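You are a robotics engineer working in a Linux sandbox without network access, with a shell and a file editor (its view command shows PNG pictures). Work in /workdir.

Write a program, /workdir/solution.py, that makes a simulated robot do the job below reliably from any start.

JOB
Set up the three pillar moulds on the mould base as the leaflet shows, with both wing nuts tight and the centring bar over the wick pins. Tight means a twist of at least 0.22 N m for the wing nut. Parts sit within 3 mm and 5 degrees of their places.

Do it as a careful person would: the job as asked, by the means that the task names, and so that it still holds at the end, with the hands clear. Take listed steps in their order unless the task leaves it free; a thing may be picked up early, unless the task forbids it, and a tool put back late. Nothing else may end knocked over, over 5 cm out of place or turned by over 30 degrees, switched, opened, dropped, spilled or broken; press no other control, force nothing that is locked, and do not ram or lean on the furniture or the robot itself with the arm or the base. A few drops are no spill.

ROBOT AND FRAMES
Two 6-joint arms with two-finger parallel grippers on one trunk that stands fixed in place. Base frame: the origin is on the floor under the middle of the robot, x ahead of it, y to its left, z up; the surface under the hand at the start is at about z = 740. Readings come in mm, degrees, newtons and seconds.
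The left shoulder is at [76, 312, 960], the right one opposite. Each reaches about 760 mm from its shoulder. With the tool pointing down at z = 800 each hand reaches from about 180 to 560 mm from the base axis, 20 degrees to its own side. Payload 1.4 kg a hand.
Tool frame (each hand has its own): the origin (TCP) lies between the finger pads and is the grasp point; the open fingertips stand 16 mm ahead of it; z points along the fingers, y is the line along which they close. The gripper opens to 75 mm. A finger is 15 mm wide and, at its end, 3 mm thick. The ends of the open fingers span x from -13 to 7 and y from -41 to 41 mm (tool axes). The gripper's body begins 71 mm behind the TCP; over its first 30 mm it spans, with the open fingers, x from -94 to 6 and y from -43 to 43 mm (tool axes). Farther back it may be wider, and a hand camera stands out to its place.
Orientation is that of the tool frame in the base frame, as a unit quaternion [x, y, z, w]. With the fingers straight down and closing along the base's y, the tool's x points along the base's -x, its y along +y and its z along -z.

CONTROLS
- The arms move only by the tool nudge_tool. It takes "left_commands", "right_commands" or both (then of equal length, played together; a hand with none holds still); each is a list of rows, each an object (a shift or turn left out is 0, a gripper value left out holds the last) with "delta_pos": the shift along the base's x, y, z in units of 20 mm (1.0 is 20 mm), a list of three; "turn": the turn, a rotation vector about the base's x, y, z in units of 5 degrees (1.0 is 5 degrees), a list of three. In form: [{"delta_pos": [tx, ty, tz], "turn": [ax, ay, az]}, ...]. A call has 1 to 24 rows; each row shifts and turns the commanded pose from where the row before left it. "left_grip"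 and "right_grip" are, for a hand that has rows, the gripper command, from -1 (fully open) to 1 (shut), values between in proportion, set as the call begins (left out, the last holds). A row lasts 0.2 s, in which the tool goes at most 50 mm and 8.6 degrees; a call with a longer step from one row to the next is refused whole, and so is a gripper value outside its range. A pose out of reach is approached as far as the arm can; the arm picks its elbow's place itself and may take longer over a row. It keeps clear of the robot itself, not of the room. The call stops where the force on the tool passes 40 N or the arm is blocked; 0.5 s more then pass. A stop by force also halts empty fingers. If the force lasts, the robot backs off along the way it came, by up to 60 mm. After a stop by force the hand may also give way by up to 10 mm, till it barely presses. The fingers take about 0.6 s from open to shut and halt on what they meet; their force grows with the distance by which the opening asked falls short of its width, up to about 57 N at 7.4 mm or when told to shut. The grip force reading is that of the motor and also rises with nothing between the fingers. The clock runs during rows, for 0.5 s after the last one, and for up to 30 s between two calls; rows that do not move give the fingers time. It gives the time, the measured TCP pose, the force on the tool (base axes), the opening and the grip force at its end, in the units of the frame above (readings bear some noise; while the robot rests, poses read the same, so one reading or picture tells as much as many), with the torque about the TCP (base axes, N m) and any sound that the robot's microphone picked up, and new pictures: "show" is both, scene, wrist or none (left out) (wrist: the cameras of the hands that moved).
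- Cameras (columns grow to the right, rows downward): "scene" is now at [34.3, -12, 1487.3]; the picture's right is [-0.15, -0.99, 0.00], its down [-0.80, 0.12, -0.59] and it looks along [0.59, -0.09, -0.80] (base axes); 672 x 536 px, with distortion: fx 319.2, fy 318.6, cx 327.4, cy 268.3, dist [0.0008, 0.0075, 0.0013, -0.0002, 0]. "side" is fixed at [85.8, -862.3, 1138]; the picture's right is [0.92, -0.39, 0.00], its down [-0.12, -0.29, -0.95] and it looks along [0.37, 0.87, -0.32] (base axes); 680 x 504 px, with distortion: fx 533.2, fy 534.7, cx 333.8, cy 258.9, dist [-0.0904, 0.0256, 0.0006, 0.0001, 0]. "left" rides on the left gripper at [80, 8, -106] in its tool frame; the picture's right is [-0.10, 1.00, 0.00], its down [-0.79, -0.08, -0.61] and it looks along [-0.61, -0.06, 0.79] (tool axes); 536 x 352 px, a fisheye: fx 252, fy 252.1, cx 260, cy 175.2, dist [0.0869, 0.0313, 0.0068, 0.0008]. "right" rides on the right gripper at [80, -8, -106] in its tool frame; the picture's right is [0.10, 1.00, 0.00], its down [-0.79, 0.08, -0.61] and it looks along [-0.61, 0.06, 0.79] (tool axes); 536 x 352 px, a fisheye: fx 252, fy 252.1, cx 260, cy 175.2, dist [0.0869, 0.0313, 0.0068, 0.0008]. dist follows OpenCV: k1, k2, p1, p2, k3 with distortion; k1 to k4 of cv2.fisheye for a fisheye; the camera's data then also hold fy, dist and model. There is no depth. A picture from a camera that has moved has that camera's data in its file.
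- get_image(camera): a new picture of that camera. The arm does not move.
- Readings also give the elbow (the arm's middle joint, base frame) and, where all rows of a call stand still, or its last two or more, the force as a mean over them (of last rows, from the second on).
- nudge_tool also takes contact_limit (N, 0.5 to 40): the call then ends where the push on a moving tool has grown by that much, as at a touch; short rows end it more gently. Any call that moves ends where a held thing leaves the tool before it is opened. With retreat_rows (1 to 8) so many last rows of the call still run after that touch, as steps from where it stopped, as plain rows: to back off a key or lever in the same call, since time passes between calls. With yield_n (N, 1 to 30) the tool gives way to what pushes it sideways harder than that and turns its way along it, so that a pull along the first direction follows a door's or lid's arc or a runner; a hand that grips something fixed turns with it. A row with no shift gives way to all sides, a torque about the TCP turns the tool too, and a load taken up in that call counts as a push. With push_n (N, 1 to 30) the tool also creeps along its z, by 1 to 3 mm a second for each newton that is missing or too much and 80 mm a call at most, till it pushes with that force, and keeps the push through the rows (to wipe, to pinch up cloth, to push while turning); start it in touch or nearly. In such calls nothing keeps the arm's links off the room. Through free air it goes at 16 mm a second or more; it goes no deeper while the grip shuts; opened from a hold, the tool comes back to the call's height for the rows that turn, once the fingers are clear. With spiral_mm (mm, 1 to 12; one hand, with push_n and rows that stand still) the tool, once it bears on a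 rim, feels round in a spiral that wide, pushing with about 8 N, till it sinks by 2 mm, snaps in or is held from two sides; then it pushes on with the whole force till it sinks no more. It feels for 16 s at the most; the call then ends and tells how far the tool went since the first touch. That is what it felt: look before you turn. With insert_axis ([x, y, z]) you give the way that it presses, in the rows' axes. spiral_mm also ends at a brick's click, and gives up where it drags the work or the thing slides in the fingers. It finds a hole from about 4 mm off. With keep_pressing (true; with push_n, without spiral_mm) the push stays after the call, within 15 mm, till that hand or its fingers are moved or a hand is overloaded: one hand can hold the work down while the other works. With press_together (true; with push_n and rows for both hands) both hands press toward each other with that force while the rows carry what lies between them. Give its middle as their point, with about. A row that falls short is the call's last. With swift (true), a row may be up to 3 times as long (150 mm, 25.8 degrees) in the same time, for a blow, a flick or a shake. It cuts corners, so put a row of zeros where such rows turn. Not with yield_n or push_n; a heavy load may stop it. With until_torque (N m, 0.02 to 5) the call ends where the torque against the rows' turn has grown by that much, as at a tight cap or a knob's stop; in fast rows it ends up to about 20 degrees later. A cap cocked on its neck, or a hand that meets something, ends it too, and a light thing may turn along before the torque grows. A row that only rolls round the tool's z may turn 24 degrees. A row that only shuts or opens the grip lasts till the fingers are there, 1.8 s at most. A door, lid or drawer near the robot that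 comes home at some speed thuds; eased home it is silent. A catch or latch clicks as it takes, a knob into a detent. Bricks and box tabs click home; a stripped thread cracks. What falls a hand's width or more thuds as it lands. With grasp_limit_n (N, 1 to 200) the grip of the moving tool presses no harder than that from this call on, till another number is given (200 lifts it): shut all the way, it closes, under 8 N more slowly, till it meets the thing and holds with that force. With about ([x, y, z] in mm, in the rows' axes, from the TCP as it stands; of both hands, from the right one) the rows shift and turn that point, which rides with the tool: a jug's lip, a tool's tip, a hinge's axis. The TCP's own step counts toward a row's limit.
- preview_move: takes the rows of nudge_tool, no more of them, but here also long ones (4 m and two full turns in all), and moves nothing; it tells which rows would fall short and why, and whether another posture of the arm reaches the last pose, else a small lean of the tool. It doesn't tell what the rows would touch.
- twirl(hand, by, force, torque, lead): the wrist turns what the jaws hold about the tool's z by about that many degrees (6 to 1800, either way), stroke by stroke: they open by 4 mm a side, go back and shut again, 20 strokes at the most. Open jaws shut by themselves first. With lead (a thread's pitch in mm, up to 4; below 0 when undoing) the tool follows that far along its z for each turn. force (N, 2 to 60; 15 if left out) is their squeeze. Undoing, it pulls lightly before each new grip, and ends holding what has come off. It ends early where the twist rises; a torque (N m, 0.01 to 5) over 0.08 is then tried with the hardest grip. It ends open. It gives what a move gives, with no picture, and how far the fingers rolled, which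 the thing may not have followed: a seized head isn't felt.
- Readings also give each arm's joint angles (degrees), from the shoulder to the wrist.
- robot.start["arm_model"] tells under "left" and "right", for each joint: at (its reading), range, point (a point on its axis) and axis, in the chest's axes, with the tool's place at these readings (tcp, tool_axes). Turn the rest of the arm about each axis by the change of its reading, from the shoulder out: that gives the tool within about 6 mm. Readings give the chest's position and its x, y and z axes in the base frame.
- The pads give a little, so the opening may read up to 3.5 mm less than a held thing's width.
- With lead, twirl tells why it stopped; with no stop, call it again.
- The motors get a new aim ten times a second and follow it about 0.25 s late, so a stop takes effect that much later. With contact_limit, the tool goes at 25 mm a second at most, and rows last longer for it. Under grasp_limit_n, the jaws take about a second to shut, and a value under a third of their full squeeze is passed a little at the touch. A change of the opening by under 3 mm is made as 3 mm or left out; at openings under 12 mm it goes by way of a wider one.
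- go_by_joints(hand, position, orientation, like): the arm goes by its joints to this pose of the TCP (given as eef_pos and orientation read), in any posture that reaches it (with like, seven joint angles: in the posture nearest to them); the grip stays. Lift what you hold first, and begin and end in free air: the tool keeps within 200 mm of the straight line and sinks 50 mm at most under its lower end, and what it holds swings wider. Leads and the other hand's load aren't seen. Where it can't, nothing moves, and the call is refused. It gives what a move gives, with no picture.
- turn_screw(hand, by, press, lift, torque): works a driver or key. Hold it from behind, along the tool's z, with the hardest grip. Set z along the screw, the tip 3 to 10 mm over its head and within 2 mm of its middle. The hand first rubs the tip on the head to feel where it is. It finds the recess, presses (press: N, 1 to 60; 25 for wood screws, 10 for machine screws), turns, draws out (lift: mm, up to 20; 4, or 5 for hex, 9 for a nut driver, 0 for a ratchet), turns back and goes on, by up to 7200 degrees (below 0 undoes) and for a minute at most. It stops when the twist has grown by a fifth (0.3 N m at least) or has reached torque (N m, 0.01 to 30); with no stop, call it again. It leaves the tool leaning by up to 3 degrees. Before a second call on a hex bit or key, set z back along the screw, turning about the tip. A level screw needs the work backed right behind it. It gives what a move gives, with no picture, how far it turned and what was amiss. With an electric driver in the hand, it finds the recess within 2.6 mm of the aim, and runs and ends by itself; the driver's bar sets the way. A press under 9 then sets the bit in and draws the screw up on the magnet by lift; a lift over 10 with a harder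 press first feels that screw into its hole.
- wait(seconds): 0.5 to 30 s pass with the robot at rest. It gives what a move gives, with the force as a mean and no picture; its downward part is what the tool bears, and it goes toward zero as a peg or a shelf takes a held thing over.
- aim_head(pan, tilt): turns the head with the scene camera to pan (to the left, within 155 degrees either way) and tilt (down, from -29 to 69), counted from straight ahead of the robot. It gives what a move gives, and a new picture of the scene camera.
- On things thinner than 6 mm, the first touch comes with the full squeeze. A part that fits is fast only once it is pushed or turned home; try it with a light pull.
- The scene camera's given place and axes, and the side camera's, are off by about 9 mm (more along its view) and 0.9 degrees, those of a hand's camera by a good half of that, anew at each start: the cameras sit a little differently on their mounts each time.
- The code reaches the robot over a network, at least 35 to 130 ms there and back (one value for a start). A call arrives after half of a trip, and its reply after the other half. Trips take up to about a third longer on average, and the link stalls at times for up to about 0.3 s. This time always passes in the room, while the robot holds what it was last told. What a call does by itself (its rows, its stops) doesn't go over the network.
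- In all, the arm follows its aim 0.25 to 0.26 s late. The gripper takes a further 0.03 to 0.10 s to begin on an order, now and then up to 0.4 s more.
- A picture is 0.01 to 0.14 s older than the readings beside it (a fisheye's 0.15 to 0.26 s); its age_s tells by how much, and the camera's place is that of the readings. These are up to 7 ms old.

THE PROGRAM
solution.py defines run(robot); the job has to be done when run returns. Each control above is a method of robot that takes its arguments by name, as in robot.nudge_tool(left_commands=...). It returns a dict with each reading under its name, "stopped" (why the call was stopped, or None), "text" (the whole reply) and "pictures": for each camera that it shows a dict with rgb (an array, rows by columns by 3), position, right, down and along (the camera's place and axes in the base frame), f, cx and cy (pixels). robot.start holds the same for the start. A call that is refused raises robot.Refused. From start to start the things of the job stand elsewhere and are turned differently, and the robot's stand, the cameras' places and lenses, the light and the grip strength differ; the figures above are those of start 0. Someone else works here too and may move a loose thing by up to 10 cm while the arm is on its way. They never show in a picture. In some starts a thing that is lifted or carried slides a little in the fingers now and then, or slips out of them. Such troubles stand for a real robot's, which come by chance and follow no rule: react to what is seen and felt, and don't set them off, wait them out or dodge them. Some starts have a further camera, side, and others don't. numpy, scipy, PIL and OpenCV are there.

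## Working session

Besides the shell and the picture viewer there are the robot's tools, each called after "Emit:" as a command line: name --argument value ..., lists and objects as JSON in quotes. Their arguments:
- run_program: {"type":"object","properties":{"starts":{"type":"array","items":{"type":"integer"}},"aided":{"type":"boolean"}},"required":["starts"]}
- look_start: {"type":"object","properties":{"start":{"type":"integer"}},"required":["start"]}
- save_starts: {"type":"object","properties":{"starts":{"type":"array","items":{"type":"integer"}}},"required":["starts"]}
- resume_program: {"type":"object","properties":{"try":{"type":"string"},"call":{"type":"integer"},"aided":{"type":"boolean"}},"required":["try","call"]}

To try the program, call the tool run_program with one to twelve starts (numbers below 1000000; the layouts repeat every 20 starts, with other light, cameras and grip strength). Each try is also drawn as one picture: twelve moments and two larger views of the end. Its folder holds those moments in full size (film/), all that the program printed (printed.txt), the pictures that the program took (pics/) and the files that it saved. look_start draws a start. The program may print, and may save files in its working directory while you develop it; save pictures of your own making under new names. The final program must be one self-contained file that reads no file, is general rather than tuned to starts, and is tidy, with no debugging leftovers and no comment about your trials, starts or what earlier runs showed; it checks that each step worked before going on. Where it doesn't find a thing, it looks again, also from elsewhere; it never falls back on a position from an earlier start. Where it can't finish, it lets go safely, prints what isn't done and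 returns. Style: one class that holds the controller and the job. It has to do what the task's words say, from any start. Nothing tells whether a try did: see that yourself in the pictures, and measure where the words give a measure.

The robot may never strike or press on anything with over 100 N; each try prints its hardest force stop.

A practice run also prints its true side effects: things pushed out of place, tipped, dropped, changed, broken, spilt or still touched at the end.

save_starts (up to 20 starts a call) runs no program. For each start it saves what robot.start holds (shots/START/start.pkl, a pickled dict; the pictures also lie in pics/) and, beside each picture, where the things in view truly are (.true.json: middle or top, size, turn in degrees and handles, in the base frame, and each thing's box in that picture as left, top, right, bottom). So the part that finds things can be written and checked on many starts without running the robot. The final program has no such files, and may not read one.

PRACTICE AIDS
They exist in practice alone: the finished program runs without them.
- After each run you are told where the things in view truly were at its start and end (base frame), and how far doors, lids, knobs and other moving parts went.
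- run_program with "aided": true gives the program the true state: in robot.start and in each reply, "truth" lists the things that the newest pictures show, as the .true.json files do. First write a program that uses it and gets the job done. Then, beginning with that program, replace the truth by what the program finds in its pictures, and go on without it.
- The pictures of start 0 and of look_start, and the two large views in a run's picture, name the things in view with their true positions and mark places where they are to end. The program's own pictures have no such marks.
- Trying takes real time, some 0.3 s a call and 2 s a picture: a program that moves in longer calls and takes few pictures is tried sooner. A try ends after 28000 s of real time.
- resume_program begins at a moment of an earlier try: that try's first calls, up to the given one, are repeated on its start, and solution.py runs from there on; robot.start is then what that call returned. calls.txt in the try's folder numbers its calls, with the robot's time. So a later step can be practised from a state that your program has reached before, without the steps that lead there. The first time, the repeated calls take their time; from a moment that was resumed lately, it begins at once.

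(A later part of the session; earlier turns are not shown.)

```bash
cd /workdir; cat mk.py all.py devtail.py st.py cl.py pv.py fv.py; python mk.py; ls runs/044_start1 | head -30; ls runs/044_start1/pics | wc -l
```

```text
# mk.py [script.py [run call]]
import sys,base64
def body(f):
    t=open(f).read(); return (t.split('#--\n',1)[1] if '#--\n' in t else t).strip('\n')
main='\n\n\n'.join(body('src/'+f+'.py') for f in ('vis','kin','shapes','seek','ctl'))+'\n\n'+body('src/find.py')+'\n\n'+body('src/job.py')+'\n'
open('core.py','w').write(main)
if len(sys.argv)>1:
    st='STATES = {}'
    if len(sys.argv)>2:
        b=lambda f:base64.b64encode(open(f'runs/{sys.argv[2]}/{f}.pkl','rb').read()).decode()
        st=f"STATES = dict(state='{b('state'+sys.argv[3])}', start='{b('start')}')"
    main+='\n\n'+st+'\n'+body('devtail.py')+'\n'+body(sys.argv[1])+'\n'
open('solution.py','w').write(main)
def script(m):
    m.run()
import pickle, base64, time as _time, traceback
np.set_printoptions(precision=1, suppress=True, linewidth=200)
LOG, FITS, PICS, BEAR, CALLS, SNAPS = [], [], [], [], [], []
_fit = fit
def fit(views, shape, T, doubt, others=(), reaches=(5, 3, 2, 2), prior=None, **k):
    k['reaches'] = reaches
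    if prior is not None: k['prior'] = prior
    f = _fit(views, shape, T, doubt, others, **k)
    m = Dev.me
    name = next((t.name for t in m.things if t.shape is shape), 'tip')
    FITS.append(dict(name=name, views=[(getattr(v,'n',-1), getattr(v,'side',''), v.T) for v in views], free=[np.packbits(v.free) for v in views] if len(views)<3 else None, T0=k.get('prior', T), T1=T, T=f.T, score=f.score, seen=f.seen, doubt=doubt, k=k,
                     others=[(next((t.name for t in m.things if t.shape is s), '?'), at) for s, at in others]))
    if np.ravel(doubt)[0] != 20: LOG.append(f"   fit#{len(FITS)-1} {name} pic{[getattr(v,'n',-1) for v in views]} score {f.score:.2f} seen {f.seen:.0f} d {gap(f.T, k.get('prior', T))}")
    return f
class Spy:
    def __init__(s, robot): s.r, s.start, s.Refused, s.n, s.last = robot, robot.start, robot.Refused, 0, None
    def __getattr__(s, name):
        def f(**k):
            r = getattr(s.r, name)(**k); s.n += 1; s.last = r
            if name != 'get_image': CALLS.append((s.n, name, k, {a: b for a, b in r.items() if a not in ('pictures', 'truth')}))
            side = k.get('hand') or k.get('camera') or ('left' if 'left_commands' in k else 'right')
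            if name != 'get_image' and side in ('left', 'right'):
                LOG.append(f"{s.n} {r['time']} {name[:5]} {side[0]} n{len(k.get(side+'_commands',[]))} { {a:b for a,b in k.items() if 'commands' not in a} or ''} {np.array(r[side+'_eef_pos'])} F{np.array(r[side+'_force'])} o{r[side+'_opening']} {r['stopped'] or ''}"
                           + ''.join(' | ' + l for l in r['text'].split('\n') if not l.startswith(('time','left_','right_','chest','head pan','left joints','right joints'))))
            return r
        return f
def truth_pose(t, h):
    R = turn(Z * t['yaw'])
    if t['tilt'] > 45 and 'tube' in t['name']: R = R @ turn((X if t['tilt'] > 80 else -Y) * t['tilt'])
    return frame(t['centre'], R) @ frame(-Z * h / 2)
def tilt_of(T): return int(np.degrees(np.arccos(np.clip(T[2, 2], -1, 1))).round())
class Dev(Moulds):
    def __init__(self, robot):
        Dev.me = self; self.truth = []; super().__init__(Spy(robot))
    def note(self, *a): LOG.append('>> ' + ' '.join(str(x) for x in a))
    def tr(self, p, L=None):
        c = middle_of(p, p.T) if p.T is not None else np.zeros(3); L = [t for t in L or self.truth or [] if t['name'].replace('mould ', '') in p.name]
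        return L and (lambda t: (t['centre'], t['yaw'], t['tilt']))(min(L, key=lambda t: np.linalg.norm(t['centre'] - c)))
    def est(self, p): return None if p.T is None else (middle_of(p, p.T).round().tolist(), int(angle(Z, X, p.T[:3, 0])), tilt_of(p.T))
    def snap(self, arm):
        v = super().snap(arm); v.n, v.side = self.robot.n, arm.side; PICS.append(v.n); SNAPS.append(dict(n=v.n, side=arm.side, T=v.T, q=arm.q, play=arm.play, read=reading(self.now, arm.side), opening=self.now[arm.side + '_opening'], truth=self.robot.last.get('truth')))
        self.truth = self.robot.last.get('truth'); return v
    def look(self, arm, at, *a):
        was = [t.T for t in self.landmarks]; v = super().look(arm, at, *a)
        for t, T in zip(self.landmarks, was):
            if t.T is not T: self.note('MOVED', t.name, gap(t.T, T), [(x['centre'], x['yaw']) for x in self.truth or [] if x['name'].endswith(t.name)])
        return v
    def survey(self, afresh):
        n = len(SNAPS); self.note('SURVEY', afresh, [p.name for p in self.parts if p.T is None]); super().survey(afresh)
        L = [t for s in SNAPS[n:] for t in s['truth'] or []]
        for p in self.parts:
            if not p.seated: self.note('  found', p.name, self.est(p), self.tr(p, L))
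    def inspect(self, p):
        try: super().inspect(p)
        finally: self.note('INSPECT', p.name, self.est(p), self.tr(p))
    def check_hold(self, arm, v):
        super().check_hold(arm, v); self.note('HOLD', gap(arm.held.T, arm.held.first), self.est(arm.held.part), self.tr(arm.held.part))
    def plan(self, part):
        m = super().plan(part); self.note('PLAN', part.name, m.arm.side, 'cost %.1f' % m.cost, 'final', m.final, 'grasp', next((i for i, g in enumerate(part.grasps) if g is m.grasp), f'rough{m.grasp.width}/{m.grasp.pad[2]:.0f}'), m.start[:3, 3], m.end[:3, 3], 'tilts', 180 - tilt_of(m.start @ m.grasp.T), 180 - tilt_of(m.end @ m.grasp.T), tilt_of(m.end)); return m
    def miss(self, label, arm, T): self.note(label, gap(self.pose(arm) @ arm.held.T, T), self.now[arm.side + '_force'])
    def hover(self, arm, T, h): super().hover(arm, T, h); self.miss('hover', arm, T)
    def lower(self, arm, T, *a): super().lower(arm, T, *a); self.miss('lower', arm, T)
    def press(self, arm, T, *a): super().press(arm, T, *a); self.miss('press', arm, T)
    def push_home(self, arm, T):
        r = super().push_home(arm, T); self.miss(f'PUSH {r}', arm, T); self.note('  is', self.tr(arm.held.part)); return r
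    def thread(self, arm, T):
        r = super().thread(arm, T); self.miss(f'THREAD {r}', arm, T); return r
    def seat(self, arm, T):
        p = arm.held.part
        try: super().seat(arm, T)
        finally: self.note('SEAT', p.name, p.seated, self.est(p), self.tr(p))
    def stroke(self, nut):
        r = super().stroke(nut); self.note('STROKE', r, self.est(nut), self.tr(nut)); return r
    def tips(self, views):
        r = super().tips(views); b = next((t for t in self.truth or [] if t['name'] == 'mould base'), None); L = [t for t in self.truth or [] if t['name'] == 'wick pin']
        true = b and sorted((put(inv(frame(b['centre'], turn(Z * b['yaw']))), t['centre'])[:2].round(1).tolist(), t['tilt']) for t in L)[::-1]
        self.note('TIPS', *put(inv(self.base.T), r) - [[x, 0, 131] for x in (60, 0, -60)], 'true mid', true); return r
    def line(self, arm, T, step=8., **k):
        r = super().line(arm, T, step, **k)
        if arm.held and arm.held.part is self.bar and step == 3: self.note('  bar', gap(self.pose(arm) @ arm.held.T, T @ arm.held.T), self.now[arm.side + '_force'], self.rel(self.bar))
        return r
    def slip_on(self, arm, T):
        r = super().slip_on(arm, T); self.miss(f'SLIP {r}', arm, T); self.note('  is', self.rel(self.bar)); return r
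    def rel(self, p):
        b = next((t for t in self.robot.last.get('truth') or self.truth or [] if t['name'] == 'mould base'), None); t = self.tr(p, self.robot.last.get('truth'))
        return b and t and (put(inv(frame([*b['centre'][:2], 740], turn(Z * b['yaw']))), t[0]), t[1] - b['yaw'], t[2])
    def seat_bar(self, arm, T):
        try: super().seat_bar(arm, T)
        finally: self.note('SEAT bar', self.bar.seated, self.bar.T is not None and gap(inv(self.base.T) @ self.bar.T, self.bar.home), self.rel(self.bar))
    def persist(self, part, step, done):
        if done(): return
        def wrapped(p):
            try: step(p)
            except Setback as e: self.note('SETBACK', p.name, e, 'call', self.robot.n); raise
        super().persist(part, wrapped, done); self.mark(part.name)
    def state(self):
        return pickle.dumps(dict(n=self.robot.n, errors=self.errors, changed=self.changed, slots=self.slots, things=[{k: v for k, v in vars(t).items() if k in ('T', 'seated', 'tight')} for t in self.things],
                                 arms=[{k: v for k, v in vars(a).items() if k not in ('marks', 'sights', 'held', 'view')} for a in self.arms]))
    def restore(self, s):
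        self.robot.n, self.errors, self.changed = s['n'], s['errors'], s['changed']
        self.slots = s.get('slots', self.slots)
        for t, d in zip(self.things, s['things']): vars(t).update(d)
        for a, d in zip(self.arms, s['arms']): vars(a).update(d)
    def mark(self, label):
        self.call('wait', seconds=.5); LOG.append(f'== MARK {label} call {self.robot.n} t {self.now["time"]}'); open(f'state{self.robot.n}.pkl', 'wb').write(self.state()); open('log.txt', 'w').write('\n'.join(LOG) + '\n')
    def get_ready(self):
        if not STATES: super().get_ready(); self.mark('calibrated')
def run(robot):
    t0 = _time.time()
    if STATES:
        robot.start = {**pickle.loads(base64.b64decode(STATES['start'])), **{k: v for k, v in robot.start.items() if k != 'pictures'}}
        for p in robot.start['pictures'].values(): p['rgb'] = np.full((352, 536, 3), 100, np.uint8)
    open('start.pkl', 'wb').write(pickle.dumps({**robot.start, 'truth': None, 'pictures': {c: {k: v for k, v in p.items() if k != 'rgb'} for c, p in robot.start['pictures'].items()}}))
    m = Dev(robot)
    if STATES: m.restore(pickle.loads(base64.b64decode(STATES['state'])))
    try:
        script(m)
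    except Exception:
        print(traceback.format_exc()[-500:])
    open('log.txt', 'w').write('\n'.join(LOG) + '\n'); pickle.dump(FITS, open('fits.pkl', 'wb')); pickle.dump(CALLS, open('calls.pkl', 'wb')); pickle.dump(SNAPS, open('snaps.pkl', 'wb')); pickle.dump(PICS, open('picnums.pkl', 'wb'))
    print('calls', m.robot.n, 'real', round(_time.time() - t0), 'cpu', round(_time.process_time()))
# st.load(run, call) -> Dev with the state of that MARK, built on the present sources
import subprocess,sys,pickle,numpy as np,shutil,os
from types import SimpleNamespace as Bag
def body(f):
    t=open(f).read(); return (t.split('#--\n',1)[1] if '#--\n' in t else t).strip('\n')
open('devsol.py','w').write('\n\n\n'.join(body('src/'+f+'.py') for f in ('vis','kin','shapes','seek','ctl'))+'\n\n'+body('src/find.py')+'\n\n'+body('src/job.py')+'\nSTATES={}\n'+body('devtail.py'))
import devsol as S
from devsol import *
def load(run,call):
    st=pickle.load(open(f'runs/{run}/start.pkl','rb'))
    for p in st['pictures'].values(): p['rgb']=np.full((352,536,3),100,np.uint8)
    m=S.Dev(Bag(start=st,Refused=KeyError)); m.restore(pickle.load(open(f'runs/{run}/state{call}.pkl','rb'))); return m
def fits(run): return pickle.load(open(f'runs/{run}/fits.pkl','rb'))
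import pickle,sys,numpy as np
np.set_printoptions(precision=1,suppress=True,linewidth=200)
C={c[0]:c for c in pickle.load(open(f'runs/{sys.argv[1]}/calls.pkl','rb'))}
for n in range(int(sys.argv[2]),int(sys.argv[3])+1):
    if n not in C: continue
    _,name,k,r=C[n]
    for s in ('left','right'):
        if s+'_commands' in k:
            rows=k[s+'_commands']; d=np.array([x.get('delta_pos',[0,0,0]) for x in rows])*20; t=np.array([x.get('turn',[0,0,0]) for x in rows])*5
            print(n,r['time'],s,len(rows),'sum',d.sum(0),t.sum(0),'->',np.array(r[s+'_eef_pos']),np.array(r[s+'_joint angles']),'F',r[s+'_force'],'T',r[s+'_ft_torque'],r[s+'_opening'],r[s+'_gripper_force'],r['stopped'] or '')
            if len(sys.argv)>4: print(r['text'])
# pv.py run cols size call... : raw pictures nearest after these calls
import sys,glob,os,pickle,cv2,numpy as np
run=sys.argv[1]; nums=pickle.load(open(f'runs/{run}/picnums.pkl','rb'))
fs=sorted((f for f in glob.glob(f'runs/{run}/pics/*.png') if not os.path.basename(f).startswith('000') and 'scene' not in f and 'side' not in f),key=lambda f:int(os.path.basename(f).split('_')[0]))
files=dict(zip(nums[::-1],fs[::-1])); ims=[]; cols,size=int(sys.argv[2]),int(sys.argv[3])
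for a in sys.argv[4:]:
    n=min(k for k in files if k>=int(a)); im=cv2.imread(files[n]); im=cv2.resize(im,(size,int(size*352/536)),interpolation=cv2.INTER_CUBIC); cv2.putText(im,str(n),(5,18),0,.6,(0,255,255),1); ims.append(im)
while len(ims)%cols: ims.append(ims[0]*0)
cv2.imwrite('v/a.png',np.vstack([np.hstack(ims[i:i+cols]) for i in range(0,len(ims),cols)]))
# fv.py run cols size fitindex... [w=whole picture] : overlays of logged fits (green = fitted, yellow = prior)
import sys,glob,re,os; sys.path.insert(0,'src'); from dev import *
import importlib.util
def load_run(run, src=None):
    spec=importlib.util.spec_from_file_location('S',src or f'runs/{run}/solution.py'); S=importlib.util.module_from_spec(spec); spec.loader.exec_module(S)
    F=pickle.load(open(f'runs/{run}/fits.pkl','rb')); st=pickle.load(open(f'runs/{run}/start.pkl','rb'))
    calls=[int(l.split()[0]) for l in open(f'runs/{run}/calls.txt') if l.strip().endswith('get_image') or 'get_image' in l]
    fs=sorted((f for f in glob.glob(f'runs/{run}/pics/*.png') if not os.path.basename(f).startswith('000') and 'scene' not in f and 'side' not in f),key=lambda f:int(os.path.basename(f).split('_')[0]))
    files=dict(zip(calls[::-1],fs[::-1]))
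    if os.path.exists(f'runs/{run}/picnums.pkl'): files=dict(zip(pickle.load(open(f'runs/{run}/picnums.pkl','rb'))[::-1],fs[::-1]))
    for p in st['pictures'].values(): p['rgb']=np.full((352,536,3),100,np.uint8)
    m=S.Moulds(Bag(start=st)); S.Dev.me=m
    def view(n,side,T):
        v=S.make_view({**st['pictures'][side],'rgb':cv2.imread(files[n])[...,::-1].copy()}); v.T=T; return v
    return S,m,F,view
if __name__=='__main__':
    S,m,F,view=load_run(sys.argv[1]); shape=lambda n:S.PIN_TIP if n=='tip' else next(t.shape for t in m.things if t.name==n); ims=[]
    for a in sys.argv[4:]:
        f=F[int(a.rstrip('wpn'))]
        for j,(n,side,T) in enumerate(f['views']):
            v=view(n,side,T); v.free=np.unpackbits(f['free'][j]).reshape(v.free.shape) if 'free' in f else v.free; ot=[(shape(k),at) for k,at in f['others'] if k!='?']
            it=[(shape(f['name']),f['T'],ot)]+([(shape(f['name']),f['T0'],ot)] if 'p' in a else [])
            if 'n' in a:
                uv=outline(v,*it[0]).uv; ims.append(draw(v,[],crop=[*((uv.min(0)+uv.max(0))/2),max(np.ptp(uv,axis=0))/2+12],size=int(sys.argv[3]),text=a))
            else: ims.append(draw(v,it,crop=None if 'w' in a else True,size=int(sys.argv[3]),s=int(sys.argv[3])/536,text=f"{a} {f['score']:.2f}"))
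    grid(ims,int(sys.argv[2]))
calls.pkl
calls.txt
film
film.png
fits.pkl
log.txt
picnums.pkl
pics
printed.txt
snaps.pkl
solution.py
start.pkl
state1099.pkl
state172.pkl
state218.pkl
state263.pkl
state311.pkl
state363.pkl
state418.pkl
state478.pkl
state527.pkl
state570.pkl
state615.pkl
state718.pkl
state792.pkl
state944.pkl
state97.pkl
774
```

```bash
cd /workdir; grep -n '^>> \|^==' runs/044_start1/log.txt | grep -v '>>   bar\|hover\|lower\|HOLD' | awk 'NR>0' | sed -n '1,400p' | cut -c1-220 | grep -n 'MARK\|SEAT\|TIPS\|SLIP\|SETBACK\|PUSH' | head -90
```

```text
1:68:== MARK calibrated call 97 t 172.8
19:339:>> PUSH True [-0.2  1.1 -0.9  0.3 -0.1 -0.3] [-0.2, -0.1, -0.2]
21:348:>> SEAT large seal True ([329.0, -70.0, 766.0], -46, 0) ([331.0, -68.0, 766.0], 9.0, 1)
22:350:== MARK large seal call 172 t 311.4
26:431:>> PUSH True [-0.1 -0.7  0.4 -0.4  0.  -0.2] [0.3, 0.1, 0.7]
28:440:>> SEAT medium seal True ([380.0, -101.0, 766.0], -76, 0) ([382.0, -101.0, 767.0], 14.0, 1)
29:442:== MARK medium seal call 218 t 376.3
33:521:>> PUSH True [-0.6  0.4 -1.1  0.2 -0.   0.1] [-0.6, 1.7, 0.2]
35:530:>> SEAT small seal True ([431.0, -133.0, 766.0], -1, 0) ([432.0, -131.0, 765.0], -151.0, 0)
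36:532:== MARK small seal call 263 t 443.0
40:612:>> PUSH True [ 0.3 -0.1  0.1 -0.2  0.   0.1] [-1.5, 1.7, -0.8]
42:621:>> SEAT large wick pin True ([329.0, -70.0, 809.0], -46, 0) ([332.0, -69.0, 808.0], -133.0, 1)
43:623:== MARK large wick pin call 311 t 510.7
47:706:>> PUSH True [-1.2  1.7  3.8  0.1  0.3  0.2] [-0.1, 0.2, 4.8]
49:715:>> SEAT medium wick pin True ([380.0, -101.0, 809.0], -46, 0) ([383.0, -102.0, 808.0], -86.0, 3)
50:717:== MARK medium wick pin call 363 t 584.8
54:802:>> PUSH True [-0.1  0.5  0.3 -0.3 -0.3 -0.1] [0.0, 0.2, 1.3]
56:811:>> SEAT small wick pin True ([431.0, -133.0, 809.0], -46, 0) ([434.0, -133.0, 808.0], -88.0, 1)
57:813:== MARK small wick pin call 418 t 670.2
61:892:>> PUSH False [-0.2  0.5  6.8  0.2 -0.  -0.4] [-0.3, 0.3, -1.0]
64:921:>> PUSH True [ 0.9  0.6 -1.3  0.2 -0.2 -0.4] [-0.6, 0.9, -0.6]
66:930:>> SEAT large tube True ([329.0, -70.0, 803.0], -61, 0) ([331.0, -68.0, 803.0], 6.0, 0)
67:932:== MARK large tube call 478 t 754.9
71:1014:>> PUSH True [ 0.8 -0.3  0.  -0.3 -0.3 -0.1] [0.9, -1.9, 1.0]
73:1023:>> SEAT medium tube True ([380.0, -101.0, 803.0], -61, 0) ([382.0, -100.0, 804.0], 51.0, 1)
74:1025:== MARK medium tube call 527 t 823.2
78:1100:>> PUSH True [ 0.2 -0.4 -1.3 -0.3 -0.2  0.2] [-0.9, -0.1, -0.5]
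80:1109:>> SEAT small tube True ([431.0, -133.0, 803.0], 58, 0) ([433.0, -133.0, 803.0], -16.0, 0)
81:1111:== MARK small tube call 570 t 888.2
85:1183:>> PUSH True [ 0.2 -0.5 -0.2  0.2 -0.2 -0.1] [0.2, 0.2, -0.7]
87:1192:>> SEAT clamp plate True ([380.0, -101.0, 845.0], 148, 0) ([382.0, -101.0, 846.0], 148.0, 0)
88:1194:== MARK clamp plate call 615 t 951.6
96:1393:>> SEAT wing nut True ([470.0, -157.0, 867.0], -31, 0) ([472.0, -156.0, 865.0], 149.0, 0)
97:1395:== MARK wing nut call 718 t 1117.3
103:1535:>> SEAT wing nut True ([290.0, -45.0, 867.0], -21, 0) ([292.0, -44.0, 865.0], 159.0, 0)
104:1537:== MARK wing nut call 792 t 1236.0
116:1734:== MARK wing nut call 944 t 1529.5
128:1934:== MARK wing nut call 1099 t 1828.6
131:1983:>> TIPS [-0.1  0.3  1.4] [-6.   1.1 -2.2] [-10.1   1.7   0.2] true mid [([58.5, -1.2], 2), ([-2.8, 0.6], 4), ([-61.6, 0.4], 1)]
132:2006:>> SLIP False [ 1.8  3.3 17.6  2.1  2.   0.1] [2.3, 1.0, 3.5]
134:2030:>> TIPS [ 2.7 -1.7  0.5] [ 0.9 -3.6  0.3] [-12.4   2.3   0.8] true mid [([61.6, -0.4], 1), ([-0.3, -1.4], 2), ([-61.6, 0.4], 1)]
135:2055:>> SLIP False [-1.3  3.4 18.1  0.6 -0.4  0.2] [2.1, -2.0, 4.0]
137:2078:>> TIPS [-0.6 -3.  -0.7] [-0.3 -4.3 -2.2] [-4.5  0.8  0.4] true mid [([59.9, -1.5], 2), ([-0.3, -1.4], 2), ([-61.6, 0.4], 1)]
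138:2103:>> SLIP False [ 3.9  1.7 19.7  0.4 -1.3  0.2] [2.9, -1.0, 5.3]
140:2126:>> TIPS [ 0.1 -0.2  0.8] [-3.  -2.5 -1.7] [-2.2  0.1  0.1] true mid [([58.5, -1.2], 3), ([-1.7, -1.1], 2), ([-61.6, 0.4], 1)]
141:2149:>> SLIP False [ 2.2  2.9 17.6  2.3  1.4 -0.3] [1.3, 0.2, 2.8]
143:2172:>> TIPS [-0.7 -3.5 -0.8] [-1.2 -4.1 -1.9] [-2.8  0.5  0.5] true mid [([59.0, -2.0], 3), ([-1.2, -1.9], 3), ([-61.6, 0.4], 1)]
144:2195:>> SLIP False [ 4.4  1.5 14.6  1.5  2.1 -0.1] [2.5, 0.4, 3.2]
146:2199:>> SEAT bar False [ -1.  -52.2  40.6  -0.1   0.2 179.8] (array([ 56.5,  -3.6, 165. ]), 0.0, 3)
147:2200:>> SETBACK centring bar it does not go over the pins call 1214
150:2271:>> TIPS [-2.5 -3.7  0.7] [-2.6 -3.6 -2.5] [-2.5  0.1  0.4] true mid [([58.5, -1.2], 3), ([-1.7, -1.1], 3), ([-61.6, 0.4], 1)]
151:2296:>> SLIP False [ 4.9  1.9 16.8  0.4 -0.   0.4] [1.6, -0.2, 2.5]
153:2319:>> TIPS [-3.1 -2.5  0.1] [-4.2 -2.4 -2.5] [-2.4  0.4  0.2] true mid [([58.5, -1.2], 3), ([-1.7, -1.1], 3), ([-61.6, 0.4], 1)]
154:2344:>> SLIP False [ 5.9  1.4 15.2  1.  -0.6  0.3] [1.6, -1.1, 3.1]
156:2367:>> TIPS [-3.3 -3.   0.5] [-3.2 -3.4 -2.2] [-2.   0.3  0.3] true mid [([58.5, -1.2], 3), ([-1.7, -1.1], 3), ([-61.6, 0.4], 1)]
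157:2392:>> SLIP False [ 6.3  1.1 16.5  0.5 -0.4  0. ] [2.0, -1.3, 2.9]
159:2415:>> TIPS [-3.1 -3.2  0.5] [-4.7 -2.8 -0. ] [-2.6  0.2  0.1] true mid [([58.5, -1.2], 3), ([-2.5, -1.6], 3), ([-61.6, 0.4], 1)]
160:2440:>> SLIP False [ 5.4  0.1 17.1  0.  -0.8 -0.1] [-0.1, -2.6, 4.8]
162:2463:>> TIPS [-2.9 -2.1 -0.7] [-4.9 -2.6  0.7] [-2.7  0.1  0.1] true mid [([58.5, -1.2], 3), ([-3.1, -0.7], 3), ([-61.6, 0.4], 1)]
163:2488:>> SLIP False [ 5.3  1.8 17.   0.7 -0.7  0.3] [0.5, 0.4, 2.8]
165:2492:>> SEAT bar False [ -1.2 -51.9  41.4   0.1   0.2 179.9] (array([ 56.2,  -5. , 165. ]), 0.0, 2)
166:2493:>> SETBACK centring bar it does not go over the pins call 1342
169:2562:>> TIPS [ 0.6 -1.1 -0.5] [-2.8 -4.4  0.7] [-12.2   2.6   0.5] true mid [([58.5, -1.2], 3), ([-1.2, -1.9], 3), ([-61.6, 0.4], 1)]
170:2577:>> SLIP False [ 6.2  2.9 23.   2.6  4.   0. ] [0.7, 0.7, -0.3]
172:2600:>> TIPS [-2.1 -3.1 -1.3] [-2.2 -4.3 -1.3] [-2.4  0.3  0.3] true mid [([58.5, -1.2], 3), ([-1.2, -1.9], 3), ([-61.6, 0.4], 1)]
173:2625:>> SLIP False [ 3.6  4.4 17.   1.3 -0.3  0.1] [0.9, -0.7, 4.1]
175:2648:>> TIPS [-0.6 -4.  -0.9] [-0.6 -4.4 -2. ] [-1.7  0.5 -0.2] true mid [([59.0, -2.0], 3), ([-1.2, -1.9], 3), ([-61.6, 0.4], 1)]
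176:2673:>> SLIP False [ 5.7  3.3 17.1  0.7 -0.7  0.1] [1.6, -0.6, 3.7]
178:2696:>> TIPS [ 2.  -2.2  0.9] [-2.9 -4.6  0.7] [ 0.6 -0.4 -0.5] true mid [([59.0, -2.0], 3), ([-1.2, -1.9], 3), ([-61.6, 0.4], 1)]
179:2719:>> SLIP False [ 1.5  5.5 17.7  2.3  1.9  0. ] [1.0, 1.2, 4.3]
181:2742:>> TIPS [ 4.6 -3.8 -0.4] [-0.4 -4.4  0.8] [ 0.4 -0.5 -0.3] true mid [([62.1, -1.3], 3), ([-0.3, -1.4], 2), ([-61.6, 0.4], 1)]
182:2767:>> SLIP False [-1.2  6.2 18.9  0.6 -0.5  0.3] [1.0, 0.2, 5.6]
184:2771:>> SEAT bar False [ -1.1 -51.3  38.3  -0.4   0.3 179.6] (array([ 64.2,  -4.7, 169. ]), 1.0, 0)
185:2772:>> SETBACK centring bar it does not go over the pins call 1462
188:2843:>> TIPS [ 5.9 -2.9 -0.6] [ 2.7 -3.2 -0.4] [-2.2  0.2 -1.2] true mid [([62.1, -1.3], 3), ([1.1, -1.7], 2), ([-61.6, 0.4], 1)]
189:2868:>> SLIP False [-1.5  5.4 16.5  0.5 -1.  -0.4] [2.6, -0.3, 3.1]
191:2891:>> TIPS [ 5.1 -3.8  0.6] [ 3.8 -1.7 -2. ] [-2.7 -0.   0.2] true mid [([62.1, -1.3], 3), ([1.4, -0.3], 2), ([-61.6, 0.4], 1)]
192:2916:>> SLIP False [-1.8  5.9 15.2  0.4 -0.5  0.2] [1.2, -0.5, 2.7]
194:2939:>> TIPS [ 5.5 -3.3 -1. ] [ 3.9 -2.  -2.1] [-2.3  0.4 -0.1] true mid [([62.1, -1.3], 3), ([1.4, -0.3], 2), ([-61.6, 0.4], 1)]
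195:2964:>> SLIP False [-1.7  6.4 15.9  0.2 -0.8  0.3] [1.5, 0.5, 3.8]
197:2987:>> TIPS [ 4.8 -3.8 -1.1] [ 3.7 -3.3 -2.5] [-2.5  0.4  0.2] true mid [([62.1, -1.3], 3), ([1.1, -1.7], 2), ([-61.6, 0.4], 1)]
198:3012:>> SLIP False [-0.2  5.7 14.   0.3 -0.6 -0. ] [1.7, 0.4, 1.6]
200:3035:>> TIPS [ 5.9 -2.1 -0.6] [ 3.1 -4.  -0.7] [-2.7  0.  -0.1] true mid [([61.8, -2.7], 3), ([1.1, -1.7], 3), ([-61.6, 0.4], 1)]
201:3060:>> SLIP False [-3.2  6.1 16.9  0.2 -0.5  0. ] [1.7, 0.2, 3.0]
203:3064:>> SEAT bar False [  0.4 -51.6  41.7  -0.    0.1 179.9] (array([ 64.2,  -4.7, 165. ]), 0.0, 2)
204:3065:>> SETBACK centring bar it does not go over the pins call 1590
207:3138:>> TIPS [0. 0. 0.] [ 3.  -3.7 -0.5] [-2.1  0.4 -2.3] true mid [([61.3, -1.8], 3), ([1.1, -1.7], 2), ([-61.6, 0.4], 1)]
208:3159:>> SLIP False [ 1.7  2.8 20.5  3.7  3.3  0. ] [2.5, 1.4, 6.4]
210:3182:>> TIPS [0. 0. 0.] [ 1.1 -4.5 -0.7] [-1.9  0.5 -2.1] true mid [([61.3, -1.8], 3), ([0.2, -2.2], 3), ([-61.6, 0.4], 1)]
211:3203:>> SLIP False [ 2.1  3.1 20.4  3.5  3.8  0.1] [0.7, -0.3, 4.9]
```

```bash
cd /workdir; cat runs/044_start1/printed.txt | tail -20; ls runs/044_start1/film
```

```text
centring bar: it does not go over the pins
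centring bar: it does not go over the pins
centring bar: it does not go over the pins
centring bar: it does not go over the pins
centring bar: it does not go over the pins
centring bar: it does not go over the pins
centring bar: it does not go over the pins
centring bar: it does not go over the pins
centring bar: it does not go over the pins
centring bar: it does not go over the pins
centring bar: it does not go over the pins
centring bar: it does not go over the pins
centring bar: it does not go over the pins
centring bar: it does not sit in its place
centring bar: the fingers did not close on it
centring bar: it does not go over the pins
Cannot go on: the centring bar could not be set up
Not done: centring bar not in place
calls 2948 real 8155 cpu 188
00_0s.png
01_69s.png
02_208s.png
03_441s.png
04_826s.png
05_1131s.png
06_1718s.png
07_2342s.png
08_2880s.png
09_3367s.png
10_4140s.png
11_4708s.png
```

```bash
cd /workdir; sed -n 1934,2150p runs/044_start1/log.txt | grep '^>>\|tip' | cut -c1-200
```

```text
>> INSPECT centring bar ([390.0, -550.0, 746.0], 11, 0) ([390.0, -549.0, 746.0], -169.0, 0)
>> PLAN centring bar right cost 5.5 final True grasp 2 [ 389.6 -550.4  739.7] [ 379.6 -101.3  848.5] tilts 15 15 0
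>> HOLD [ 2.   0.  -1.  -0.3 -0.2 -0.2] ([349.0, -145.0, 899.0], -30, 0) ([300.0, -113.0, 900.0], 149.0, 0)
>> HOLD [ 1.3 -0.1 -0.7 -0.4 -1.   0.2] ([407.0, -57.0, 895.0], -32, 1) ([359.0, -24.0, 897.0], 148.0, 1)
   fit#1180 tip pic[1119, 1122] score 0.48 seen 149 d [-0.1 -0.3  1.4  0.   0.1 -0. ]
   fit#1181 tip pic[1119, 1122] score 0.62 seen 127 d [ 1.1 -0.7 -2.2  0.8 -0.4  0. ]
   fit#1182 tip pic[1119, 1122] score 0.67 seen 42 d [ 0.7  0.2  0.2 -0.1  0.  -0. ]
>> TIPS [-0.1  0.3  1.4] [-6.   1.1 -2.2] [-10.1   1.7   0.2] true mid [([58.5, -1.2], 2), ([-2.8, 0.6], 4), ([-61.6, 0.4], 1)]
>>   bar [ 0.9  1.8  1.2 -0.5 -0.3 -0.1] [1.4, 1.5, -0.3] (array([ 49.4,   0.2, 162. ]), 0.0, 6)
>>   bar [ 0.2 -0.2  3.3  0.5 -0.2 -0.3] [0.2, 0.6, 0.6] (array([ 48.3,   1.9, 155. ]), 0.0, 6)
>>   bar [-0.5 -1.8 -3.3 -0.2  0.2 -0.1] [-0.2, -0.3, -1.1] (array([ 48.1,   4.1, 148. ]), 0.0, 6)
>>   bar [-0.6 -1.  -0.5 -0.2  0.4  0.3] [-1.2, -1.0, -0.2] (array([ 48.7,   3.3, 146. ]), 0.0, 6)
>>   bar [ 1.1  0.6 -0.3 -0.2 -0.6 -0.1] [0.6, 0.4, 0.1] (array([ 52.5,   0.9, 146. ]), 0.0, 6)
>>   bar [-0.6 -0.4 -0.3 -0.3 -0.1 -0.3] [-0.3, -0.7, -0.9] (array([ 53.3,   1.5, 146. ]), 0.0, 6)
>>   bar [ 1.5  2.3  1.7  0.4 -0.3  0.2] [1.3, -0.3, 0.8] (array([ 53.5,  -0.7, 143. ]), 1.0, 6)
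>>   bar [ 0.5 -1.8 -1.5 -0.3  0.2 -0.1] [1.9, 0.4, 0.2] (array([ 57.8,   1.9, 140. ]), 0.0, 6)
>>   bar [-0.1 -0.1 -0.  -0.1 -0.1 -0.3] [1.4, 1.2, 0.3] (array([ 59.7,   0.7, 141. ]), 0.0, 6)
>>   bar [-0.1  0.2  1.2  0.1 -0.2 -0.4] [-0.3, -0.3, 1.2] (array([ 59.7,   0.7, 137. ]), 0.0, 6)
>>   bar [ 2.   3.6  5.2  0.8 -0.1  0.1] [2.3, 1.0, 3.5] (array([ 59.6,  -2.9, 137. ]), 0.0, 4)
>> SLIP False [ 1.8  3.3 17.6  2.1  2.   0.1] [2.3, 1.0, 3.5]
>>   is (array([ 59.6,  -2.9, 137. ]), 0.0, 4)
>> HOLD [ 2.3  0.1 -0.6 -0.4  0.2 -0.3] ([350.0, -146.0, 897.0], -31, 1) ([302.0, -114.0, 899.0], 149.0, 1)
>> HOLD [ 5.5 -0.  -0.  -0.1  0.4 -0.1] ([409.0, -57.0, 897.0], -32, 1) ([363.0, -26.0, 899.0], 148.0, 1)
   fit#1193 tip pic[1139, 1142] score 0.57 seen 148 d [ 0.4  0.2  0.5 -0.6 -0.1 -0. ]
   fit#1194 tip pic[1139, 1142] score 0.52 seen 132 d [ 0.   0.2  0.3 -0.9  0.8  0. ]
   fit#1195 tip pic[1139, 1142] score 0.63 seen 55 d [ 1.  -0.2  0.8 -0.3  0.4  0. ]
>> TIPS [ 2.7 -1.7  0.5] [ 0.9 -3.6  0.3] [-12.4   2.3   0.8] true mid [([61.6, -0.4], 1), ([-0.3, -1.4], 2), ([-61.6, 0.4], 1)]
>>   bar [-0.4  2.4  1.6 -0.4 -0.6 -0.2] [1.6, 0.9, 0.0] (array([ 44.4,   0.6, 163. ]), 0.0, 4)
>>   bar [ 0.3 -0.5  1.4  0.  -0.3  0.3] [0.5, 0.2, 0.7] (array([ 42.8,   3.2, 154. ]), 1.0, 5)
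>>   bar [ 0.2  0.2 -1.   0.1  0.4  0. ] [0.9, 0.8, -0.3] (array([ 43.4,   2.3, 152. ]), 0.0, 5)
>>   bar [ 0.7 -1.3  0.7 -0.2 -0.  -0.6] [1.0, 0.5, 0.4] (array([ 42. ,   2.6, 148. ]), 0.0, 5)
>>   bar [-0.6  0.7  0.1  0.1 -0.1 -0.3] [0.1, 0.8, -0.5] (array([ 57. ,  -4.5, 148. ]), 0.0, 5)
>>   bar [-0.7  0.9  0.1  0.2 -0.2  0. ] [1.4, 0.7, -0.6] (array([ 57.3,  -3.1, 147. ]), 0.0, 5)
>>   bar [ 0.7  0.6  1.8 -0.  -0.2  0. ] [-0.7, 0.0, 0.5] (array([ 55.6,  -4.1, 144. ]), 0.0, 5)
>>   bar [-0.1 -0.5 -1.3 -0.3  0.2  0. ] [1.6, 0.5, 1.0] (array([ 58.5,  -1.2, 141. ]), 0.0, 5)
>>   bar [-0.7  0.2  0.1 -0.1 -0.1 -0.1] [1.2, 0.5, -0.6] (array([ 59.,  -2., 142.]), 0.0, 5)
>>   bar [-0.   0.6  2.   0.1 -0.2 -0.1] [0.6, -0.3, 0.3] (array([ 59.,  -2., 139.]), 0.0, 5)
>>   bar [ 0.1 -0.1  1.1  0.3  0.1  0.1] [2.6, 0.0, 1.9] (array([ 58.5,  -1.2, 134. ]), 0.0, 3)
>>   bar [ 0.1  0.5  7.3  0.6 -0.4  0.2] [2.1, -2.0, 4.0] (array([ 59.,  -2., 135.]), 0.0, 1)
>> SLIP False [-1.3  3.4 18.1  0.6 -0.4  0.2] [2.1, -2.0, 4.0]
>>   is (array([ 59.,  -2., 135.]), 0.0, 1)
>> HOLD [ 2.1 -0.1 -1.  -0.3 -0.1 -0.1] ([354.0, -148.0, 902.0], -31, 1) ([306.0, -116.0, 902.0], 148.0, 1)
>> HOLD [ 1.9 -0.1 -0.6 -0.3 -0.3  0.1] ([409.0, -57.0, 897.0], -32, 0) ([361.0, -25.0, 899.0], 148.0, 0)
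   fit#1206 tip pic[1159, 1162] score 0.51 seen 146 d [ 0.3 -0.5 -0.7 -0.8 -0.3 -0. ]
   fit#1207 tip pic[1159, 1162] score 0.61 seen 130 d [ 0.3  0.2 -2.2 -1.7  0.8 -0. ]
   fit#1208 tip pic[1159, 1162] score 0.62 seen 44 d [ 0.6 -0.3  0.4 -0.1 -0.1 -0. ]
>> TIPS [-0.6 -3.  -0.7] [-0.3 -4.3 -2.2] [-4.5  0.8  0.4] true mid [([59.9, -1.5], 2), ([-0.3, -1.4], 2), ([-61.6, 0.4], 1)]
>>   bar [-0.2  3.3  1.  -0.2 -0.2  0. ] [1.1, 0.6, -0.3] (array([ 56.3,  -1.4, 161. ]), 0.0, 5)
>>   bar [-0.1  0.3  0.9  0.  -0.  -0.1] [0.6, -0.6, 0.5] (array([ 54.7,   1.2, 152. ]), 0.0, 6)
>>   bar [-1.1 -0.5 -1.9 -0.   0.1 -0.1] [-0.9, 0.4, 0.2] (array([ 55. ,   2.5, 149. ]), 0.0, 6)
>>   bar [ 0.   0.1 -1.6  0.   0.   0.4] [-0.8, 1.0, 0.6] (array([ 54.2,   2. , 144. ]), 1.0, 6)
>>   bar [-0.  -2.8 -1.  -0.3  0.4 -0.2] [-0.8, -0.5, -0.5] (array([ 56.8,  -2.2, 145. ]), 0.0, 6)
>>   bar [-0.4  0.4  0.5 -0.1  0.  -0.1] [1.4, 0.4, -0.1] (array([ 59.3,  -4.2, 146. ]), 0.0, 6)
>>   bar [ 0.4  1.6  0.9  0.1 -0.3  0. ] [-0.4, -0.7, -0.1] (array([ 58.9,  -5.6, 141. ]), 0.0, 5)
>>   bar [-1.4  1.2 -1.4 -0.2  0.2  0.2] [1.2, 1.2, 0.1] (array([ 60.4,  -2.3, 139. ]), 0.0, 6)
>>   bar [-0.4  1.3 -0.4  0.  -0.1  0.2] [1.4, 0.4, 0.5] (array([ 59.6,  -2.9, 140. ]), 0.0, 6)
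>>   bar [ 0.7 -0.3  1.2 -0.1  0.   0.1] [-0.3, -0.8, 0.6] (array([ 58.2,  -2.5, 136. ]), 0.0, 6)
>>   bar [ 1.7 -2.   1.8  0.   0.4 -0.4] [1.8, 0.1, 3.5] (array([ 56. ,  -2.8, 133. ]), 0.0, 4)
>>   bar [ 1.8 -0.5 10.3  0.4 -1.3  0.2] [2.9, -1.0, 5.3] (array([ 56. ,  -2.8, 135. ]), 0.0, 1)
>> SLIP False [ 3.9  1.7 19.7  0.4 -1.3  0.2] [2.9, -1.0, 5.3]
>>   is (array([ 56. ,  -2.8, 135. ]), 0.0, 1)
>> HOLD [ 2.7  0.1 -0.5 -0.4  0.9 -0.2] ([348.0, -145.0, 898.0], -31, 1) ([300.0, -113.0, 900.0], 148.0, 1)
>> HOLD [ 2.6 -0.1  0.3 -0.4  1.1  0. ] ([410.0, -58.0, 896.0], -32, 0) ([362.0, -26.0, 898.0], 148.0, 0)
   fit#1219 tip pic[1179, 1182] score 0.42 seen 150 d [ 0.   0.2  0.8 -0.6  0.3 -0. ]
   fit#1220 tip pic[1179, 1182] score 0.60 seen 130 d [ 0.5 -0.6 -1.7 -0.6  0.7 -0. ]
   fit#1221 tip pic[1179, 1182] score 0.67 seen 50 d [ 0.4  0.2  0.1 -0.1  0.1 -0. ]
>> TIPS [ 0.1 -0.2  0.8] [-3.  -2.5 -1.7] [-2.2  0.1  0.1] true mid [([58.5, -1.2], 3), ([-1.7, -1.1], 2), ([-61.6, 0.4], 1)]
>>   bar [ 0.5  3.2 -0.9 -0.1 -0.4 -0.1] [0.7, 1.2, 0.4] (array([ 58.2,  -2.5, 160. ]), 0.0, 4)
>>   bar [ 0.9  0.9  0.4  0.6 -0.3 -0.1] [1.2, 0.4, 0.1] (array([ 56.3,  -1.4, 152. ]), 0.0, 5)
>>   bar [ 0.3 -0.3 -1.1 -0.1  0.3  0.1] [-1.4, -0.4, -0.7] (array([ 56.1,   0.8, 151. ]), 0.0, 5)
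>>   bar [ 2.1  0.8  1.7  0.  -0.4  0.1] [0.6, 0.2, 0.3] (array([ 54.9,  -1.1, 148. ]), 0.0, 4)
>>   bar [-1.5 -0.1 -2.1  0.1  0.4 -0.3] [1.3, 0.0, -0.6] (array([ 57.7,  -1.7, 145. ]), 0.0, 5)
>>   bar [ 0.2  1.6  0.4  0.1  0.  -0.1] [-1.2, -0.9, -0.5] (array([ 56.5,  -3.6, 147. ]), 0.0, 5)
>>   bar [ 1.7  2.   1.1  0.3 -0.5 -0.1] [0.4, 0.5, 0.1] (array([ 56.2,  -5. , 142. ]), 0.0, 4)
>>   bar [ 0.4  1.  -0.8 -0.2 -0.   0.3] [1.2, 0.1, -0.3] (array([ 59.4,  -0.6, 140. ]), 1.0, 4)
>>   bar [-0.5  0.7 -0.5 -0.   0.2  0.1] [0.8, 0.9, -0.2] (array([ 60.2,  -0.1, 141. ]), 0.0, 5)
>>   bar [ 0.4  1.9  1.1  0.2 -0.3  0.2] [0.2, 0.7, 2.0] (array([ 59.9,  -1.5, 137. ]), 0.0, 4)
>>   bar [ 2.2  2.7  5.3  0.9 -0.7 -0.3] [1.3, 0.2, 2.8] (array([ 59.3,  -4.2, 137. ]), 0.0, 2)
>> SLIP False [ 2.2  2.9 17.6  2.3  1.4 -0.3] [1.3, 0.2, 2.8]
>>   is (array([ 59.3,  -4.2, 137. ]), 0.0, 2)
```

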